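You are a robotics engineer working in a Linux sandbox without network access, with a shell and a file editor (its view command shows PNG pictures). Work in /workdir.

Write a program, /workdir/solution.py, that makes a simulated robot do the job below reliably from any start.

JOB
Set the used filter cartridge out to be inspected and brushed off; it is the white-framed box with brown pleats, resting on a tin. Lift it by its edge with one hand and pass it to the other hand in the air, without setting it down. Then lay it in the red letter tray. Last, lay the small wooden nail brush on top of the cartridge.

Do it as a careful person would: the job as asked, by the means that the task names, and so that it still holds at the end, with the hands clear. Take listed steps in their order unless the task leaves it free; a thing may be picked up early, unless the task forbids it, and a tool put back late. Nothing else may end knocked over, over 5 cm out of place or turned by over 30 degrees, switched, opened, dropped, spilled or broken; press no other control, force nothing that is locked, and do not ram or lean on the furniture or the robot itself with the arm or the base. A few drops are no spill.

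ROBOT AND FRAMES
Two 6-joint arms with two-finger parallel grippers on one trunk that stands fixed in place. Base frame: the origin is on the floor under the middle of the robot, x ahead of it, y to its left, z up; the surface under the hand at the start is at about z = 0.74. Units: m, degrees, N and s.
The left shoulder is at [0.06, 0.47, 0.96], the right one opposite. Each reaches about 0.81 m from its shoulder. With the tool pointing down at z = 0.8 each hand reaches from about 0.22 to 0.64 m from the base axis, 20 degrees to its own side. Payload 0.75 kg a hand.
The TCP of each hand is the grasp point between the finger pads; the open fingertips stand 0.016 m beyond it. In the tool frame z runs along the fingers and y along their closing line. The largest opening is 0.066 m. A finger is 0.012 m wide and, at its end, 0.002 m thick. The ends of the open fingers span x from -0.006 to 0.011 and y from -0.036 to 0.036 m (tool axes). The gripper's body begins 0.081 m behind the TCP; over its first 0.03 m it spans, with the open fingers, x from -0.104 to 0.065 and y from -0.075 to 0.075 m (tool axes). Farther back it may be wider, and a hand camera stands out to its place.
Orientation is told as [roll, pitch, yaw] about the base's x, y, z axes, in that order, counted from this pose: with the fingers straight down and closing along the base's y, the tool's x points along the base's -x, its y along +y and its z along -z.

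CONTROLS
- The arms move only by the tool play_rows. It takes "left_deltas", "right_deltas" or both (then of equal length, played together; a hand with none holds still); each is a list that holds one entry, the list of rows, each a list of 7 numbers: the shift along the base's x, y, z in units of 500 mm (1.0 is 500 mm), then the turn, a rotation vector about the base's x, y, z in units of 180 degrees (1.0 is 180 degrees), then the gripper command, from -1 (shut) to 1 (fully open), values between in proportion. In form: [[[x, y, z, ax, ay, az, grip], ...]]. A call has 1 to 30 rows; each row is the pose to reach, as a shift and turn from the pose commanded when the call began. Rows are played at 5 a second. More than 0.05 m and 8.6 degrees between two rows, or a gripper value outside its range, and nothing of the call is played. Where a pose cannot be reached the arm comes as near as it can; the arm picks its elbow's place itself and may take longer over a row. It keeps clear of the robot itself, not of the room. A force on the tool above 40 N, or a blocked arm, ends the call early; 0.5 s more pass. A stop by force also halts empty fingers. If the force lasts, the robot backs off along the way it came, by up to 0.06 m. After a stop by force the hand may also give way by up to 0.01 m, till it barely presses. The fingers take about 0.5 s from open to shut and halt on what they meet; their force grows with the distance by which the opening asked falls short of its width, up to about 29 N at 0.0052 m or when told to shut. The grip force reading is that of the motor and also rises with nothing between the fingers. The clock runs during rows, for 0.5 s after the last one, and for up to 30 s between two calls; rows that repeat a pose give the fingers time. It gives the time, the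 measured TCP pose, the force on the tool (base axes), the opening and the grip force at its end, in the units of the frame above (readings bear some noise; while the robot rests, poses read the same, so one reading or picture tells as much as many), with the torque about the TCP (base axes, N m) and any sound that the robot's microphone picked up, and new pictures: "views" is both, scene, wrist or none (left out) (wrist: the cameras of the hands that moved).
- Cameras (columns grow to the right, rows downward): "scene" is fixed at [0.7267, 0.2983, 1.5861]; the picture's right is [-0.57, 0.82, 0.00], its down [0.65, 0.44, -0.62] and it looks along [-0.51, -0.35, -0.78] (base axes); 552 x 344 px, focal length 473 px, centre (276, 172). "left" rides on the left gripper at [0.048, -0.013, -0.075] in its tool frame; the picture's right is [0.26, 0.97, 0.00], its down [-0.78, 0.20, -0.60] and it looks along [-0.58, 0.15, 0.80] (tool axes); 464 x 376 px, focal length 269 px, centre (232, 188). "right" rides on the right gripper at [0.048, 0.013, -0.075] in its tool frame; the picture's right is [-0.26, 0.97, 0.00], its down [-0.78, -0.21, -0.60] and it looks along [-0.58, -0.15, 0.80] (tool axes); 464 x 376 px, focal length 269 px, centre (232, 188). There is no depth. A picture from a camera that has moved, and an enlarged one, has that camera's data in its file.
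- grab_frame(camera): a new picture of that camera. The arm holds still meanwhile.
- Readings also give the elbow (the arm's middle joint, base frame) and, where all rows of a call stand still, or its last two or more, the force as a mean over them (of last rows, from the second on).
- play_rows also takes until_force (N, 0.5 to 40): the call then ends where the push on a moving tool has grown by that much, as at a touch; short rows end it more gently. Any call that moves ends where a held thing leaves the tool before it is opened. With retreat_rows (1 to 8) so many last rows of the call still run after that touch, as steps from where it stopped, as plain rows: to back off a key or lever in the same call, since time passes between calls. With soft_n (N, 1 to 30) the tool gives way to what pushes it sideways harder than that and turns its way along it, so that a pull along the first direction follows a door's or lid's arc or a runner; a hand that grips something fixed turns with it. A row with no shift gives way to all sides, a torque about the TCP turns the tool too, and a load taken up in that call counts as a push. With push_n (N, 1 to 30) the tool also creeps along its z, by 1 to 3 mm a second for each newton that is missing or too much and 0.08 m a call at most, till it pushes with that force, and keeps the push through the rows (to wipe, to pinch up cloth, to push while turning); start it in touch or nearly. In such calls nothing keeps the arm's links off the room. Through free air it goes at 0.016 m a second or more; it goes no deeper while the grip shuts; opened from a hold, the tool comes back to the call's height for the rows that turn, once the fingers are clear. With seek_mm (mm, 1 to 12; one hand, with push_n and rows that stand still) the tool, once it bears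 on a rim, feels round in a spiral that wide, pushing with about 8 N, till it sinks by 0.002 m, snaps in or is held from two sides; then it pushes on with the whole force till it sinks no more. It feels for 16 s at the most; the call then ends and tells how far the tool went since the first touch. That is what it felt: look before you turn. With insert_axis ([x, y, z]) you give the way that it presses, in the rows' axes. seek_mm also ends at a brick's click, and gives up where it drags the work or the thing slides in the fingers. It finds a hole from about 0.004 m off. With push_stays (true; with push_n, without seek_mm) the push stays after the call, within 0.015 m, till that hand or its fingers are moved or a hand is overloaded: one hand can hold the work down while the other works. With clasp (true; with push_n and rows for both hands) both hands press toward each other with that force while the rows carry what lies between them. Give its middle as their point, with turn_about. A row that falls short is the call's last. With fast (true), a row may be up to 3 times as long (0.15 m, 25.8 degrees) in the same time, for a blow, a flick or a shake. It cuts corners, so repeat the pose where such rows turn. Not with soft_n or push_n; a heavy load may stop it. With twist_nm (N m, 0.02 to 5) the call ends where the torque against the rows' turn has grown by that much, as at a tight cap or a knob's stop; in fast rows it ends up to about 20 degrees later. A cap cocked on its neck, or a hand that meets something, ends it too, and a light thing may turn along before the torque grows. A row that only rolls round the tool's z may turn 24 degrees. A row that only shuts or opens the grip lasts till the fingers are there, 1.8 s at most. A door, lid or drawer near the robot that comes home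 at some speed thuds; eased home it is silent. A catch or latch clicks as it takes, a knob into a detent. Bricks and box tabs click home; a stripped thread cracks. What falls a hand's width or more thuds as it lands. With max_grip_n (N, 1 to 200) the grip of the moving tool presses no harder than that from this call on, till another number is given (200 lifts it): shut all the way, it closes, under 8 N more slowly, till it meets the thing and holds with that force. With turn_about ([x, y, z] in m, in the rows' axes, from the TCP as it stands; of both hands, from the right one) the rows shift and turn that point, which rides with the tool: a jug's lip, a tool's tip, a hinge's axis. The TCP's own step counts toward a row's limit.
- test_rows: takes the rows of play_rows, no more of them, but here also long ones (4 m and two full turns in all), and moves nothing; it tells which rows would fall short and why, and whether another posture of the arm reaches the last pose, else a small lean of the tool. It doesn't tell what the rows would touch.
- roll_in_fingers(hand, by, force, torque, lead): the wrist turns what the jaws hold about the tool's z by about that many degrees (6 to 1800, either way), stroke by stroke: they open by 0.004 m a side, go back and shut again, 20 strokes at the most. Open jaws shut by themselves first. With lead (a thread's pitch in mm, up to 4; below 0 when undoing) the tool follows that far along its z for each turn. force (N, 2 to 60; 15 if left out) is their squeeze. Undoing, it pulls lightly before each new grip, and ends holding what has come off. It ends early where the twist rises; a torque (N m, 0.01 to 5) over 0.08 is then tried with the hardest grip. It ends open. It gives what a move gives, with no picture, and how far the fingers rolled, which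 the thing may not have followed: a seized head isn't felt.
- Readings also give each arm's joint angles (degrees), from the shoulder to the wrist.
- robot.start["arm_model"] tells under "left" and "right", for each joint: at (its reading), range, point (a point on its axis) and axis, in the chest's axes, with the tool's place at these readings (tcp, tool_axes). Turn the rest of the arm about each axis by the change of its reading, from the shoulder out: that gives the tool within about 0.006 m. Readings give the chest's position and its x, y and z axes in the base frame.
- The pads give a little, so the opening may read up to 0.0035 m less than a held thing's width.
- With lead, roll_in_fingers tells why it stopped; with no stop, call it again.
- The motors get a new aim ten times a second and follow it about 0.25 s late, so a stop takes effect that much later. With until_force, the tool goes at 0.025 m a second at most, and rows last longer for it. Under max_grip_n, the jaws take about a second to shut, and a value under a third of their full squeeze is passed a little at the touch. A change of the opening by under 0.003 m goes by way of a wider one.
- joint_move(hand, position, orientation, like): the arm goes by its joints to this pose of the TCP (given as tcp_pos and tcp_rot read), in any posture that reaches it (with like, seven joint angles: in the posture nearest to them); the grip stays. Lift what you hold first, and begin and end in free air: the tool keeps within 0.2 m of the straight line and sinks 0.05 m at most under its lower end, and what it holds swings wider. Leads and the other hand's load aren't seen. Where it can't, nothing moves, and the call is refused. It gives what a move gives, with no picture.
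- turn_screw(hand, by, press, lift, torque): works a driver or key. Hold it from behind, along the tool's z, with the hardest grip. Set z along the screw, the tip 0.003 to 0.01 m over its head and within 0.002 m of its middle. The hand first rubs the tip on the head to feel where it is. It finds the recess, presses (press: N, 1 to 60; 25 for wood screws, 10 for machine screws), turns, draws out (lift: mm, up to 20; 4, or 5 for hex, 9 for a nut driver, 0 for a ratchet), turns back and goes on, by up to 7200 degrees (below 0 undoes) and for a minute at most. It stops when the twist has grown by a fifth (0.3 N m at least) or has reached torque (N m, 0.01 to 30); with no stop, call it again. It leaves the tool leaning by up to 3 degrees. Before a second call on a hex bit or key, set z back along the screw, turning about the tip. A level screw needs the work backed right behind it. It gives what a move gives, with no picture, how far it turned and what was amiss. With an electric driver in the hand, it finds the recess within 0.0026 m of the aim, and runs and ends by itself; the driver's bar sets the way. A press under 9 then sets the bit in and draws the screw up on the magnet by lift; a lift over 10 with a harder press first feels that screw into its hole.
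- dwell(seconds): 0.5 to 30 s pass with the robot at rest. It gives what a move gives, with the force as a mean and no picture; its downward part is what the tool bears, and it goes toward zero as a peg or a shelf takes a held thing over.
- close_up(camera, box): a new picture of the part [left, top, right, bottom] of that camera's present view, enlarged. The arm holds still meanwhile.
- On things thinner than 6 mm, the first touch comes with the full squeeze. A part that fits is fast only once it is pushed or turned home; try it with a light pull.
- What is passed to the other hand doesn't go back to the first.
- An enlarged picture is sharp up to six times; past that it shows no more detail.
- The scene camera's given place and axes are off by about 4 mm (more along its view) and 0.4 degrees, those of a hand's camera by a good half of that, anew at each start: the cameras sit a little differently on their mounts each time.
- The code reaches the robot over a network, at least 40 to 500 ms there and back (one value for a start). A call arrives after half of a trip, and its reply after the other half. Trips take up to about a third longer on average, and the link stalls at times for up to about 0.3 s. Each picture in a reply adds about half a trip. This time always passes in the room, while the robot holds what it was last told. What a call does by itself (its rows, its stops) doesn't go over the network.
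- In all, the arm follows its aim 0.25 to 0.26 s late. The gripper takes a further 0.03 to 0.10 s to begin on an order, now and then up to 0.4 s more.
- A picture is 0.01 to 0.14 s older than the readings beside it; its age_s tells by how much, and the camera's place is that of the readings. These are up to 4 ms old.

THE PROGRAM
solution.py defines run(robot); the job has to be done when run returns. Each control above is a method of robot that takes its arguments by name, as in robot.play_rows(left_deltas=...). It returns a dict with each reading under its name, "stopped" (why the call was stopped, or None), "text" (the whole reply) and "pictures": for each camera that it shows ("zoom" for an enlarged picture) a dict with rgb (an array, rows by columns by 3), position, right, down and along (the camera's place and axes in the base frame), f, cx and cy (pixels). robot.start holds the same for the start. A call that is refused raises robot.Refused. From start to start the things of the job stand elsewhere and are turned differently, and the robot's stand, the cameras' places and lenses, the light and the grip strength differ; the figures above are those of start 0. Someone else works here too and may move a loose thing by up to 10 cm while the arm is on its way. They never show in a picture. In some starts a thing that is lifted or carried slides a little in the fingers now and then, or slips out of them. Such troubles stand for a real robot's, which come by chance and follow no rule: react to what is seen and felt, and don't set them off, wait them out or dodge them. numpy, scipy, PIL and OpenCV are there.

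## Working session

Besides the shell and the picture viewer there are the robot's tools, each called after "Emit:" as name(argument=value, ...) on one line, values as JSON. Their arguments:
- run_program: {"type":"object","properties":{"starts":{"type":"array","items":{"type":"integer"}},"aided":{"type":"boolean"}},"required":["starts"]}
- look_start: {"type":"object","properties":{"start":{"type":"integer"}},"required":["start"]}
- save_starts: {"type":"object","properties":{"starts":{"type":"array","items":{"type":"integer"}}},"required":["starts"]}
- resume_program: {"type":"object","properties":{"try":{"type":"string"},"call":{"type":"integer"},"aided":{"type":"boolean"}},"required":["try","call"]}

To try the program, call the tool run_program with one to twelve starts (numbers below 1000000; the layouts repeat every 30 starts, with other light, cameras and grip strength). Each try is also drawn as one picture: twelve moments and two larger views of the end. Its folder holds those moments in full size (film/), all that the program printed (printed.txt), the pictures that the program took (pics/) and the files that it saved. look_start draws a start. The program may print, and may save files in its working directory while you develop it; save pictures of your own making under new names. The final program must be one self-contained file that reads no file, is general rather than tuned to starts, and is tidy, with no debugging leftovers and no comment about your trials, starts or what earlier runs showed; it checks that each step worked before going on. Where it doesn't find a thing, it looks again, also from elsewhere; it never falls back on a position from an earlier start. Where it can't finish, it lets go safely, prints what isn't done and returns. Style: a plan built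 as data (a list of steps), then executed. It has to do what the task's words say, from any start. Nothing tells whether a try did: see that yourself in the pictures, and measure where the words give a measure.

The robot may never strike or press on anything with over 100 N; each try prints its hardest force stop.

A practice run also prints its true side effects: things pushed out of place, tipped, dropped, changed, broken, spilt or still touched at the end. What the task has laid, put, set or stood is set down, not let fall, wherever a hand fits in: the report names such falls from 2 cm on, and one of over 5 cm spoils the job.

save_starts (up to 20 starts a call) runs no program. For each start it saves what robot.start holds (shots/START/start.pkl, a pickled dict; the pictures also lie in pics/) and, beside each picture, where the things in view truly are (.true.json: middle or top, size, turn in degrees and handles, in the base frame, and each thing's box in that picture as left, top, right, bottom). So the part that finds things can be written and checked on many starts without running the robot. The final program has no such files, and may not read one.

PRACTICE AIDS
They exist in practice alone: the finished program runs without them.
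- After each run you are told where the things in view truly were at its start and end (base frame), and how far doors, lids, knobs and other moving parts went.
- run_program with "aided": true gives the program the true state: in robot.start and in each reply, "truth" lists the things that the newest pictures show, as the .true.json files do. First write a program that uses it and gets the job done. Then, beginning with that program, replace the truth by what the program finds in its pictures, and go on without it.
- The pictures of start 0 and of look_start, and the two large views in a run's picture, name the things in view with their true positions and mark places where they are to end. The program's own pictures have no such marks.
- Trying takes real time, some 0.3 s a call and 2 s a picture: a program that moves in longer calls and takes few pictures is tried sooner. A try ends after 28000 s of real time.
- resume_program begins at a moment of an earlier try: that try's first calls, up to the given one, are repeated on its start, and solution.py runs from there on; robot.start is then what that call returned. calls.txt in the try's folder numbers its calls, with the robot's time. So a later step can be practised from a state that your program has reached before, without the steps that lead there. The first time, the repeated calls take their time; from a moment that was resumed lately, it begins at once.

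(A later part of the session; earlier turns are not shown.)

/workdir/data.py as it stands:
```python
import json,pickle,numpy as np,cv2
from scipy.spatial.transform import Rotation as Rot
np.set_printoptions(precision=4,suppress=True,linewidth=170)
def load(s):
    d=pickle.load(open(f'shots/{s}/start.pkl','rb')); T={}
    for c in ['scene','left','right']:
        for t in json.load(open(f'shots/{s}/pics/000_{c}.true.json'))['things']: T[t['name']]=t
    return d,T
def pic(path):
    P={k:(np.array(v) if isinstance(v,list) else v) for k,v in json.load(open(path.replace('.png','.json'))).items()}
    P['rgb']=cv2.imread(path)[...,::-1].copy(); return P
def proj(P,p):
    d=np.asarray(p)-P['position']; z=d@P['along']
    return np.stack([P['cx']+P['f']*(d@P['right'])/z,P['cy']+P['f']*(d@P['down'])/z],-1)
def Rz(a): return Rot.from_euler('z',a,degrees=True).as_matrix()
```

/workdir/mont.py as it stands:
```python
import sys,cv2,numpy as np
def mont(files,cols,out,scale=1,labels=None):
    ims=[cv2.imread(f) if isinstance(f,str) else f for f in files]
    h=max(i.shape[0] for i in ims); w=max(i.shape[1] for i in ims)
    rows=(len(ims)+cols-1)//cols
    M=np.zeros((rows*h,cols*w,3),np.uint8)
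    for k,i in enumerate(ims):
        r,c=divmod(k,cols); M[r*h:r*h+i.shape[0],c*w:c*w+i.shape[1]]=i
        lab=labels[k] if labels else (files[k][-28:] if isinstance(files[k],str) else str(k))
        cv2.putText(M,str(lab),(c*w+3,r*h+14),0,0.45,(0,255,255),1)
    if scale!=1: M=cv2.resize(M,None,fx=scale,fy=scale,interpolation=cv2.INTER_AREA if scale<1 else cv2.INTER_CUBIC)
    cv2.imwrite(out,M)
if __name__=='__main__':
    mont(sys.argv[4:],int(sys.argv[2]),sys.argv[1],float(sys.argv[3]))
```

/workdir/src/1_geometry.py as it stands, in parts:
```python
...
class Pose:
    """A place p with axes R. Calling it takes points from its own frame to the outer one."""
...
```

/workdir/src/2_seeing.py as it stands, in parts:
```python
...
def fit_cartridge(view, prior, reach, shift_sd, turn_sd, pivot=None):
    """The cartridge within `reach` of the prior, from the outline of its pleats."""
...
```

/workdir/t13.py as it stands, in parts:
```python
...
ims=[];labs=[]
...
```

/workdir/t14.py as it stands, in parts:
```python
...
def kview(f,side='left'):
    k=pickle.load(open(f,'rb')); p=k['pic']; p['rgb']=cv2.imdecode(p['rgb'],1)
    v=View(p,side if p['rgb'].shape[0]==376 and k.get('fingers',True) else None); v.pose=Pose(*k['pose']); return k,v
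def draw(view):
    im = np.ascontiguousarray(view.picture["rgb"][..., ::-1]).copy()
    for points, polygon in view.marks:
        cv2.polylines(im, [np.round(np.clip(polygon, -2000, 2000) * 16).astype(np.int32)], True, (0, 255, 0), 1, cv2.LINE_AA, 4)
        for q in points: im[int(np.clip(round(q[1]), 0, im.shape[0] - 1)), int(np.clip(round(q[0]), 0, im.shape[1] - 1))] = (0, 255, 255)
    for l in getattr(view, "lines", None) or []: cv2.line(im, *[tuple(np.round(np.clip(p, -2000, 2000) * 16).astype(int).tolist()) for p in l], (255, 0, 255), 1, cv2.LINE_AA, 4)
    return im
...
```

```bash
cd /workdir && python3 - <<'E'
import glob
from t14 import *
from mont import mont
fs=sorted(glob.glob('runs/012*/k*_survey.pkl')); ims=[];labs=[]
for f in fs:
    k,v=kview(f,'right'); c,s=fit_cartridge(v,Pose(*k['prior']),.12,.04,6); ims.append(draw(v)); labs.append(f[9:]+' %.2f'%s)
mont(ims,5,'v/m1.jpg',.8,labs)
E
for s in 28 17 21 22 31 38; do echo == $s; grep -v "lean\|FORCE" runs/012_start$s/printed.txt | head -26 | cut -c1-150; done
```

```text
== 28
  1   0.0 find tray p [0.473 0.054 0.74 ] yaw -82 tilt 0 share 0.67 err [-7. -0.  0.] 
  2   0.0 find cartridge p [0.513 0.298 0.869] yaw 0 tilt 0 share 0.82 err [-7. -2. -1.] 
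  4   4.5 look p [0.519 0.291 0.878] yaw -2 tilt 2 share 0.99 err [-1. -9.  8.] 
  7   8.2 line up l m0.76 d [-6.9  0.   1.5] [ 1.1 -0.   0.9] tcp [-74.    4.2  46. ]
  9  10.5 slide -0.025 l m0.78 d [0. 0. 0.] [0. 0. 0.] tcp [-42.8  -1.7   0.2]
 11  12.6 slide 0.010 l m0.71 d [-0.   0.  -1.2] [ 0. -0.  0.] tcp [-5.7  0.8 -1. ]
 13  14.3 slide 0.038 l m0.70 d [-0.3 -0.  -0.5] [-0.7 -0.  -0.7] tcp [22.3  1.3 -0.2]
 15  16.1 shut l [0.524 0.36  0.872] [-90.7, -3.5, 0.5] o 0.0403 g 21.9 | cart [0.52, 0.299, 0.87] y-90.0 t3 z[0.846, 0.894] [0.48, 0.054, 0.772]
 17  18.3 lifted l [0.528 0.361 0.976] [-90.0, -2.8, 0.4] o 0.0398 g 21.0 | cart [0.525, 0.299, 0.972] y-90.0 t1 z[0.951, 0.993] [0.48, 0.054, 0.772]
 21  26.4 offered l [0.316 0.043 0.991] [-89.7, 0.3, -44.9] o 0.0398 g 21.1 | cart [0.268, -0.003, 0.988] y-135.0 t3 z[0.961, 1.015] [0.48, 0.054, 0.7
 22  26.4 look p [ 0.26  -0.049  1.029] yaw -63 tilt 18 share 0.38 err [ -8. -46.  41.] 
 24  27.8 look p [ 0.26  -0.045  1.023] yaw -63 tilt 17 share 0.40 err [ -9. -42.  34.] 
 26  29.2 look p [ 0.27  -0.014  0.971] yaw -47 tilt 7 share 0.74 err [  1. -11. -17.] 
 29  33.7 line up r m0.72 d [9.9 0.  4.8] [0.3 0.  1.9] tcp [-90.9   1.9  38.9]
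 31  35.5 line up r m0.47 d [-2.1  0.   3.4] [ 1.1 -0.   4.6] tcp [-75.7   8.   48.3]
 33  37.1 line up r m0.53 d [-0.2 -0.   0.1] [0. 0. 0.] tcp [-80.1  -3.4  47. ]
 36  41.1 slide -0.025 r m0.52 d [ 3.4  0.  -1.4] [-0.  0. -0.] tcp [-43.9   0.6   0.7]
 39  44.4 slide 0.010 r m0.56 d [0.5 0.  0.2] [ 0.5 -0.   1. ] tcp [-5.5  0.2  1.8]
 42  47.7 slide 0.038 r m0.52 d [0.3 0.  0.8] [-0.1 -0.   0.7] tcp [22.2 -1.5  3.2]
 44  49.4 shut r [ 0.347 -0.046  0.983] [96.5, 4.7, 46.2] o 0.0407 g 21.7 | cart [0.27, -0.003, 0.99] y-135.0 t2 z[0.966, 1.014] [0.48, 0.054, 0.772]
 47  53.0 passed r [ 0.346 -0.046  0.984] [96.4, 4.4, 46.2] o 0.0407 g 21.9 | cart [0.27, -0.003, 0.99] y-135.0 t2 z[0.967, 1.014] [0.48, 0.054, 0.772
 51  60.1 watch tray p [0.473 0.037 0.749] yaw -85 tilt 2 share 0.81 err [ -7. -17.   9.] 
 54  64.4 in hand r m0.52 d [1.1 0.  1.1] [ 0.6  0.  -0. ] tcp [20.9 -0.  -1.1]
 55  64.4 watch 0.55 tray [0.474 0.037] rel [-21. -33. 193.] yaw -5.3 tilt 31.3 share 0.63 err [ 4. -3.  0.] | cart [0.447, 0.075, 0.933] y-175.0 t30 
 57  66.8 watch 0.51 tray [0.474 0.037] rel [-41.   3. 153.] yaw -1.3 tilt 25.2 share 0.75 err [ 3. -3.  1.] | cart [0.481, 0.098, 0.892] y-171.0 t24 
 60  70.2 in hand r m0.52 d [-0.6  0.   1.3] [0.8 0.  0.4] tcp [21.5 -0.2 -1.3]
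== 17
  1   0.0 find tray p [ 0.441 -0.145  0.737] yaw 0 tilt 0 share 0.83 err [-19.   5.  -3.] 
  2   0.0 find cartridge p [0.402 0.155 0.869] yaw 0 tilt 0 share 0.85 err [-18.   5.  -1.] 
  4   4.9 look p [0.411 0.148 0.859] yaw -2 tilt 3 share 0.99 err [ -9.  -2. -11.] 
  7   9.3 line up l m0.59 d [ 3.2  0.  -4. ] [-0.6  0.   0. ] tcp [-84.5  -1.1  52.2]
  9  12.4 slide -0.025 l m0.72 d [ 1.  -0.   2.1] [-0.6 -0.  -1.7] tcp [-41.3  -2.5  -1.9]
 11  14.8 slide 0.010 l m0.74 d [ 0.3 -0.   0. ] [ 0.1 -0.  -1. ] tcp [-7.1  1.   0.5]
 13  17.1 slide 0.038 l m0.65 d [ 0.  0. -0.] [-0.7 -0.  -1.1] tcp [21.9  0.9  0.8]
 15  19.5 shut l [0.403 0.207 0.866] [-87.6, -1.6, -2.1] o 0.0397 g 33.3 | cart [0.42, 0.15, 0.87] y-90.0 t1 z[0.848, 0.892] [0.46, -0.15, 0.772]
 17  22.4 lifted l [0.403 0.206 0.971] [-87.4, -0.5, -2.5] o 0.0397 g 33.0 | cart [0.419, 0.149, 0.977] y-91.0 t2 z[0.952, 1.001] [0.46, -0.15, 0.772]
 21  29.8 offered l [0.381 0.062 0.966] [-89.7, 0.2, 0.2] o 0.0396 g 33.3 | cart [0.401, 0.006, 0.974] y-88.0 t4 z[0.944, 1.004] [0.46, -0.15, 0.772]
 22  29.8 look p [0.407 0.008 0.98 ] yaw -2 tilt 5 share 0.95 err [6. 2. 6.] 
 24  33.3 line up r m1.00 d [ -6.1 -14.7  17.4] [1.  0.  2.6] tcp [-74.   20.9  32.9]
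 26  35.5 line up r m1.00 d [-4.9  2.6  5.5] [-0.6  0.  -3.1] tcp [-75.4  -8.8  41.6]
 28  38.4 slide -0.025 r m1.00 d [ 1.7 -2.2 -3.6] [ 0.  -0.  -1.1] tcp [-44.    2.    4.5]
 30  40.3 slide -0.025 r m1.00 d [-0.7 -0.2  0.2] [-0.1 -0.  -0.3] tcp [-39.9  -0.2  -0.5]
 32  42.7 slide 0.010 r m1.00 d [-0.2  2.  -0.7] [ 0.2 -0.   0.2] tcp [-5.6 -1.9 -0.7]
 34  45.0 slide 0.038 r m1.00 d [-0.   1.8 -0.9] [ 0.1  0.  -0.1] tcp [21.3 -1.6  0.6]
 36  47.5 shut r [ 0.418 -0.065  0.995] [88.8, 5.1, -1.4] o 0.0396 g 32.6 | cart [0.402, 0.006, 0.98] y-88.0 t4 z[0.951, 1.009] [0.46, -0.15, 0.772]
 39  51.9 passed r [ 0.418 -0.064  0.993] [88.6, 5.3, -1.3] o 0.0396 g 32.9 | cart [0.402, 0.006, 0.978] y-88.0 t5 z[0.948, 1.007] [0.46, -0.15, 0.772
 43  60.6 watch tray p [ 0.454 -0.156  0.733] yaw -3 tilt 2 share 0.98 err [-6. -6. -7.] 
 46  66.2 in hand r m1.00 d [ 0.1  2.4 -0.3] [ 0.4 -0.   0. ] tcp [21.9 -2.4  0.3]
 47  66.2 watch 0.73 tray [ 0.454 -0.156] rel [-15.  30. 191.] yaw 0.2 tilt 36.9 share 0.69 err [-3.  3.  5.] | cart [0.448, -0.123, 0.926] y-91.0 t36
 49  69.1 watch 0.69 tray [ 0.454 -0.156] rel [  1.  29. 151.] yaw 0.4 tilt 33.6 share 0.72 err [-1.  1.  3.] | cart [0.462, -0.122, 0.888] y-89.0 t33
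 51  71.7 in hand r m1.00 d [ 0.2  2.1 -0.6] [ 0.4 -0.   0.1] tcp [21.7 -2.2  0.6]
 52  71.7 watch 0.72 tray [ 0.454 -0.156] rel [ -7.  33. 103.] yaw -0.2 tilt 32.8 share 0.74 err [-4.  4.  7.] | cart [0.457, -0.121, 0.836] y-89.0 t3
 54  75.2 stood r [ 0.477 -0.182  0.846] [61.3, 1.5, -3.5] o 0.0396 g 33.1 | cart [0.464, -0.123, 0.805] y-88.0 t31 z[0.744, 0.866] [0.46, -0.15, 0.77
== 21
  1   0.0 find tray p [ 0.385 -0.135  0.735] yaw 86 tilt 0 share 0.65 err [ 1.  0. -5.] 
  2   0.0 find cartridge p [0.372 0.15  0.865] yaw 0 tilt 1 share 0.72 err [ 2.  0. -5.] 
  4   5.6 look p [0.36  0.157 0.854] yaw -1 tilt 5 share 0.99 err [-10.   7. -16.] 
  6   9.2 line up l m0.66 d [ 9.3  0.  -7.5] [-1.4  0.  -0.9] tcp [-90.   -3.1  54.2]
  9  14.9 slide -0.025 l m0.67 d [1.2 0.  4.3] [-0.7  0.  -2.9] tcp [-41.1  -1.5  -3.8]
 11  17.8 slide 0.010 l m0.74 d [1.6 0.  0. ] [ 0.3 -0.   0. ] tcp [-8.4 -1.5 -0.4]
 13  20.6 slide 0.038 l m0.64 d [0.2 0.  0.8] [-0.7 -0.  -0.7] tcp [21.4  1.6 -0.1]
 15  23.5 shut l [0.345 0.208 0.864] [-86.5, -0.8, -3.4] o 0.0395 g 25.9 | cart [0.37, 0.149, 0.87] y-90.0 t1 z[0.849, 0.891] [0.384, -0.135, 0.772]
 17  26.7 lifted l [0.346 0.207 0.972] [-86.1, -0.3, -3.7] o 0.0395 g 26.0 | cart [0.367, 0.148, 0.98] y-91.0 t1 z[0.959, 1.002] [0.384, -0.135, 0.772
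 20  33.4 offered l [0.316 0.048 0.983] [-90.2, 1.8, -44.1] o 0.0395 g 26.3 | cart [0.291, -0.002, 0.999] y-133.0 t5 z[0.969, 1.029] [0.384, -0.135, 0
 21  33.4 look p [ 0.291 -0.001  0.996] yaw -41 tilt 4 share 0.93 err [ 0.  1. -3.] 
 23  38.5 line up r m0.72 d [-0.2 -0.   3.3] [-0.9  0.  -1.9] tcp [-81.3  -7.8  41. ]
 25  42.1 slide -0.025 r m0.81 d [1.1 0.  0.5] [-0. -0. -0.] tcp [-40.2   0.9  -1.8]
 27  45.0 slide 0.010 r m0.68 d [0.  0.  0.4] [0. 0. 0.] tcp [-6.2  0.4 -0.9]
 29  47.8 slide 0.038 r m0.62 d [-0.3 -0.  -0.3] [0.4 0.  1.1] tcp [22.2 -0.2  1.1]
 31  50.6 shut r [ 0.351 -0.065  0.996] [91.0, 3.2, 46.9] o 0.0393 g 25.4 | cart [0.291, -0.002, 1.0] y-133.0 t5 z[0.97, 1.029] [0.384, -0.135, 0.772]
 34  55.8 passed r [ 0.35  -0.064  0.997] [90.9, 3.0, 47.0] o 0.0393 g 25.9 | cart [0.29, -0.002, 1.0] y-133.0 t4 z[0.971, 1.029] [0.384, -0.135, 0.77
 38  66.1 watch tray p [ 0.389 -0.137  0.731] yaw 85 tilt 3 share 0.64 err [ 5. -2. -9.] 
 41  72.0 in hand r m0.59 d [ 0.4  0.  -0.8] [1.  0.  2.4] tcp [21.6 -0.9  0.8]
 42  72.0 watch 0.47 tray [ 0.389 -0.137] rel [ 39.  -9. 202.] yaw -3.4 tilt 25.6 share 0.71 err [-3.  4.  2.] | cart [0.4, -0.094, 0.94] y174.0 t24 z
 44  75.9 watch 0.44 tray [ 0.389 -0.137] rel [ 46.   0. 154.] yaw -0.8 tilt 25.5 share 0.91 err [-2.  5.  2.] | cart [0.392, -0.088, 0.892] y177.0 t2
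 46  79.0 in hand r m0.60 d [-0.1 -0.  -1.2] [-0.   0.   0.4] tcp [21.6 -0.1  1.2]
 47  79.0 watch 0.45 tray [ 0.388 -0.137] rel [41. -1. 95.] yaw -0.1 tilt 25.8 share 0.97 err [-4.  3.  0.] | cart [0.391, -0.091, 0.835] y178.0 t24 z
 49  83.0 stood r [ 0.378 -0.167  0.84 ] [66.7, -1.6, -1.1] o 0.0393 g 26.2 | cart [0.388, -0.088, 0.806] y178.0 t23 z[0.744, 0.867] [0.384, -0.135, 0
 51  86.2 open r [ 0.38  -0.167  0.84 ] [66.9, -2.4, -1.1] o 0.066 g 0.5 | cart [0.389, -0.09, 0.799] y178.0 t19 z[0.744, 0.854] [0.384, -0.135, 0.772
 53  90.0 propped r m0.30 d [-3.3  0.  -0.5] [ 0.9 -0.   1. ] tcp [31.8 -0.4  9.3]
== 22
  1   0.0 find tray p [ 0.461 -0.164  0.74 ] yaw -0 tilt 0 share 0.70 err [  1. -14.   0.] 
  2   0.0 find cartridge p [0.422 0.14  0.867] yaw 0 tilt 0 share 0.82 err [  2. -10.  -3.] 
  4   4.7 look p [0.402 0.156 0.842] yaw -2 tilt 6 share 0.88 err [-18.   6. -28.] 
  6   7.4 line up l m0.55 d [20.1  0.  -7.6] [-1.6 -0.  -3. ] tcp [-99.6  -8.5  52.3]
  9  12.1 slide -0.025 l m0.64 d [2.5 0.  5.5] [ 0.2 -0.  -1.1] tcp [-43.   -0.7  -5.4]
 12  15.1 slide -0.025 l m0.74 d [-0.   0.  -0.4] [ 0. -0.  0.] tcp [-40.6   1.1   1. ]
 15  19.0 slide 0.010 l m0.68 d [0.5 0.  1.3] [ 0.1 -0.  -0.5] tcp [-6.4 -0.6 -1.9]
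 17  21.1 slide 0.038 l m0.65 d [ 0.  -0.   0.8] [-0.7 -0.  -1.1] tcp [21.1  0.5 -0.1]
 19  23.2 shut l [0.39  0.197 0.861] [-86.5, 1.1, -4.6] o 0.0399 g 31.1 | cart [0.42, 0.149, 0.87] y-90.0 t2 z[0.847, 0.893] [0.46, -0.15, 0.772]
 21  25.8 lifted l [0.39  0.196 0.964] [-86.0, 1.9, -4.8] o 0.0399 g 31.4 | cart [0.418, 0.149, 0.976] y-91.0 t2 z[0.952, 1.001] [0.46, -0.15, 0.772]
 24  31.3 offered l [0.377 0.065 0.967] [-89.6, 0.7, -0.1] o 0.0394 g 29.9 | cart [0.413, 0.019, 0.978] y-86.0 t2 z[0.954, 1.002] [0.46, -0.15, 0.772]
 25  31.3 look p [0.413 0.022 0.969] yaw 4 tilt 3 share 0.74 err [-0.  3. -9.] 
 27  34.4 line up r m1.00 d [1.  3.7 5.5] [0.3 0.  1.5] tcp [-80.    1.   41.3]
 30  38.2 slide -0.025 r m1.00 d [-1.7  0.7  0.8] [-1.   0.  -3.9] tcp [-38.3  -4.5  -0.2]
 33  41.5 slide 0.010 r m1.00 d [-0.7  0.1  0.1] [-0.1  0.  -0.1] tcp [-5.  -1.8  0.9]
 36  45.1 slide 0.038 r m1.00 d [-0.3  0.1 -0.1] [ 0.   0.  -0.1] tcp [22.4 -1.4 -0.1]
 38  47.2 shut r [ 0.414 -0.042  0.978] [89.8, 1.9, 5.1] o 0.0393 g 31.2 | cart [0.414, 0.018, 0.978] y-86.0 t2 z[0.954, 1.002] [0.46, -0.15, 0.772]
 41  51.3 passed r [ 0.415 -0.042  0.976] [89.7, 2.1, 5.1] o 0.0393 g 31.1 | cart [0.414, 0.018, 0.976] y-86.0 t2 z[0.951, 1.0] [0.46, -0.15, 0.772]
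 45  60.2 watch tray p [ 0.454 -0.144  0.715] yaw -2 tilt 4 share 0.88 err [ -6.   6. -25.] 
 48  65.7 in hand r m1.00 d [2.8 0.6 0.1] [-0.3  0.   0.2] tcp [19.2 -0.6 -0.1]
 49  65.7 watch 0.68 tray [ 0.454 -0.145] rel [ -2.  36. 198.] yaw -2.5 tilt 34.6 share 0.69 err [-1. -0.  2.] | cart [0.459, -0.114, 0.936] y-93.0 t3
 51  68.5 watch 0.62 tray [ 0.453 -0.145] rel [-13.  43. 163.] yaw -3.8 tilt 34.9 share 0.71 err [-12.  13.  16.] | cart [0.459, -0.12, 0.887] y-90.0 
 53  70.4 watch 0.63 tray [ 0.454 -0.145] rel [  5.  24. 147.] yaw 0.9 tilt 32.5 share 0.73 err [-7.  7. 10.] | cart [0.472, -0.133, 0.877] y-89.0 t31
 55  72.8 in hand r m1.00 d [-0.4  0.8 -0.1] [-0.   0.   0.4] tcp [19.6 -1.   0.1]
 56  72.8 watch 0.66 tray [ 0.454 -0.145] rel [ 1. 25. 92.] yaw 1.7 tilt 32.3 share 0.76 err [-2.  2.  5.] | cart [0.463, -0.127, 0.827] y-88.0 t32 z[
 58  75.5 stood r [ 0.462 -0.175  0.838] [59.0, 0.4, -0.2] o 0.0393 g 31.1 | cart [0.465, -0.121, 0.805] y-89.0 t31 z[0.744, 0.867] [0.46, -0.15, 0.77
== 31
  1   0.0 find tray p [ 0.411 -0.144  0.741] yaw 0 tilt 0 share 0.68 err [1. 6. 1.] 
  2   0.0 find cartridge none | cart [0.37, 0.15, 0.87] y-90.0 t0 z[0.85, 0.89]
  4   3.5 find cartridge p [0.357 0.14  0.856] yaw -0 tilt 4 share 0.84 err [-13. -10. -14.] 
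  6   6.8 look p [0.389 0.145 0.887] yaw 4 tilt 3 share 0.98 err [19. -5. 17.] 
  8   9.4 line up l m0.52 d [-8.9  0.  -6. ] [-0.6  0.   1.8] tcp [-70.8  -2.1  52.2]
 11  12.9 slide -0.025 l m0.66 d [-7.6  0.   1.4] [-0.8  0.  -2.3] tcp [-34.   -3.7  -2.4]
 13  14.7 slide 0.010 l m0.69 d [ 1.6 -0.   0.5] [0. 0. 0.] tcp [-8.   1.4  1.1]
 15  16.5 slide 0.038 l m0.61 d [ 0.7  0.  -0.2] [-1.   0.  -0.7] tcp [21.9 -0.1 -0.5]
 17  18.3 shut l [0.389 0.222 0.869] [-89.9, -1.2, 6.0] o 0.0396 g 33.0 | cart [0.37, 0.15, 0.87] y-90.0 t1 z[0.847, 0.892] [0.41, -0.15, 0.772]
 19  20.6 lifted l [0.391 0.222 0.975] [-89.5, -0.9, 5.9] o 0.0396 g 33.0 | cart [0.372, 0.149, 0.969] y-90.0 t0 z[0.948, 0.99] [0.41, -0.15, 0.772]
 22  25.9 offered l [0.377 0.065 0.965] [-89.1, 0.7, 0.0] o 0.0396 g 32.9 | cart [0.351, -0.004, 0.958] y-96.0 t1 z[0.935, 0.981] [0.41, -0.15, 0.772]
 23  25.9 look p [ 0.337 -0.011  0.937] yaw -4 tilt 5 share 0.74 err [-14.  -7. -21.] 
 26  29.8 line up r m1.00 d [24.7 -0.9 -6.3] [ 1.  -0.   3.5] tcp [-104.8    6.9   55.7]
 28  31.4 line up r m1.00 d [-8.8  6.7  6.1] [ 0.2  0.  -0. ] tcp [-72.4  -7.   42.2]
 30  33.7 slide -0.025 r m1.00 d [-1.3 -4.4  1.7] [-0.8  0.  -3.1] tcp [-40.5   3.4  -1.7]
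 32  35.5 slide 0.010 r m1.00 d [-1.6 -1.4 -0.3] [-0.2  0.  -0.3] tcp [-4.5  1.7  0.5]
 34  37.3 slide 0.038 r m1.00 d [-0.8 -0.1 -0.7] [-0.2  0.  -0.5] tcp [21.4 -0.2  0.3]
 36  39.1 shut r [ 0.336 -0.062  0.959] [92.0, 2.4, -0.6] o 0.0394 g 33.0 | cart [0.352, -0.006, 0.959] y-96.0 t1 z[0.936, 0.982] [0.41, -0.15, 0.772]
 39  43.2 passed r [ 0.337 -0.062  0.957] [91.9, 2.5, -0.6] o 0.0394 g 32.7 | cart [0.353, -0.005, 0.956] y-96.0 t1 z[0.934, 0.979] [0.41, -0.15, 0.77
 43  51.0 watch tray p [ 0.424 -0.16   0.764] yaw 2 tilt 4 share 0.93 err [ 14. -10.  24.] 
 45  54.1 in hand r m1.00 d [0.7 1.1 0.1] [ 0.1  0.  -0.8] tcp [21.3 -0.8 -0.1]
 46  54.1 watch 0.76 tray [ 0.424 -0.16 ] rel [ 14.  -1. 201.] yaw -9.4 tilt 38.9 share 0.42 err [ -9. -16.  -1.] | cart [0.433, -0.135, 0.942] y-93.0
 49  57.7 watch 0.63 tray [ 0.424 -0.16 ] rel [  7.  40. 151.] yaw 6.9 tilt 31.1 share 0.50 err [-0. -4.  1.] | cart [0.417, -0.106, 0.89] y-85.0 t29 
 51  59.5 watch 0.64 tray [ 0.424 -0.16 ] rel [ -3.  34. 153.] yaw 1.6 tilt 31.1 share 0.68 err [-1. -0.  1.] | cart [0.408, -0.116, 0.892] y-88.0 t31
 53  61.5 in hand r m1.00 d [-0.   1.   0.4] [ 0.2  0.  -0.7] tcp [21.4 -0.7 -0.4]
 54  61.5 watch 0.66 tray [ 0.424 -0.16 ] rel [-3. 34. 99.] yaw -0.8 tilt 33.6 share 0.50 err [-4.  5.  5.] | cart [0.411, -0.121, 0.834] y-90.0 t33 z
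== 38
  1   0.0 find tray p [ 0.404 -0.136  0.737] yaw 0 tilt 0 share 0.33 err [-6. 14. -3.] 
  3   3.5 find tray p [ 0.387 -0.18   0.725] yaw -2 tilt 6 share 0.83 err [-23. -30. -15.] 
  4   3.5 find cartridge p [0.367 0.16  0.866] yaw 0 tilt 0 share 0.55 err [-3. 10. -4.] 
  6   8.3 look p [0.359 0.152 0.852] yaw -2 tilt 5 share 0.98 err [-11.   2. -18.] 
  8  11.2 line up l m0.66 d [ 9.7  0.  -6.9] [-0.5 -0.   0.1] tcp [-90.   -1.4  54. ]
 11  15.9 slide -0.025 l m0.67 d [1.  0.  4.4] [-0.3  0.  -1.7] tcp [-41.9  -3.4  -4.4]
 13  17.8 slide -0.025 l m0.70 d [ 1.1  0.  -0.7] [ 0. -0.  0.] tcp [-42.4  -0.3  -0.7]
 15  20.3 slide 0.010 l m0.68 d [-1.   0.   1.5] [ 0.1  0.  -0.5] tcp [-4.   0.9 -0.3]
 17  22.6 slide 0.038 l m0.64 d [ 0.7 -0.   0.5] [-0.7 -0.  -0.7] tcp [20.6 -0.9 -0.7]
 19  24.8 shut l [0.348 0.206 0.863] [-86.8, -1.8, -3.4] o 0.0403 g 26.0 | cart [0.37, 0.149, 0.87] y-90.0 t3 z[0.845, 0.895] [0.41, -0.15, 0.772]
 21  27.6 lifted l [0.347 0.206 0.969] [-86.3, -1.2, -3.8] o 0.0403 g 25.6 | cart [0.367, 0.149, 0.978] y-91.0 t3 z[0.953, 1.004] [0.41, -0.15, 0.772]
 24  33.4 offered l [0.38  0.066 0.963] [-89.6, 0.3, -0.1] o 0.0403 g 25.6 | cart [0.406, 0.012, 0.974] y-87.0 t7 z[0.941, 1.008] [0.41, -0.15, 0.772]
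 25  33.4 look p [0.405 0.022 0.98 ] yaw 3 tilt 7 share 0.94 err [-1. 10.  6.] 
 27  36.7 line up r m1.00 d [-13.  -17.4  26.3] [-1.3 -0.  -0.6] tcp [-67.3  19.9  17.6]
 29  38.8 line up r m1.00 d [ 4.4  1.1 -0.2] [ 0.3 -0.   2. ] tcp [-83.7  -0.7  44.1]
 32  43.3 slide -0.025 r m1.00 d [-12.8  -3.2  -0.4] [0.3 0.  0.6] tcp [-27.6   5.3  -3.5]
 35  47.0 slide -0.025 r m1.00 d [0.4 1.  1.2] [-0.  -0.   0.1] tcp [-43.2  -2.9   0.6]
 38  51.0 slide 0.010 r m1.00 d [-0.9  0.4 -4.1] [ 0.2 -0.  -0.6] tcp [-4.6 -0.5  4.1]
 40  52.9 slide 0.010 r m1.00 d [-0.6 -0.5 -0. ] [-0.  -0.   0.1] tcp [-5.2  1.3 -1.3]
 42  55.2 slide 0.038 r m1.00 d [-0.4  0.4 -2.8] [ 0.1 -0.  -0.3] tcp [22.9 -0.3  2.8]
 44  57.5 shut r [ 0.431 -0.06   1.   ] [88.5, 4.9, 2.9] o 0.0396 g 26.0 | cart [0.408, 0.011, 0.975] y-87.0 t7 z[0.94, 1.009] [0.41, -0.15, 0.772]
 47  61.9 passed r [ 0.431 -0.059  1.   ] [88.5, 4.9, 3.0] o 0.0396 g 26.0 | cart [0.408, 0.011, 0.974] y-87.0 t7 z[0.94, 1.008] [0.41, -0.15, 0.772]
 51  71.3 watch tray p [ 0.406 -0.159  0.739] yaw 176 tilt 2 share 0.86 err [-4. -9. -1.] 
 54  76.7 in hand r m1.00 d [1.4 1.7 1.9] [ 0.1  0.  -0.3] tcp [20.6 -1.6 -1.9]
 55  76.7 watch 0.67 tray [ 0.406 -0.159] rel [ 10. -19. 179.] yaw -2.9 tilt 37.7 share 0.80 err [ 2.  2. -1.] | cart [0.402, -0.129, 0.92] y-97.0 t38
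 57  79.6 watch 0.62 tray [ 0.407 -0.159] rel [  5. -27. 149.] yaw -0.2 tilt 33.8 share 0.88 err [ 1.  3. -1.] | cart [0.406, -0.12, 0.89] y-90.0 t34 
```

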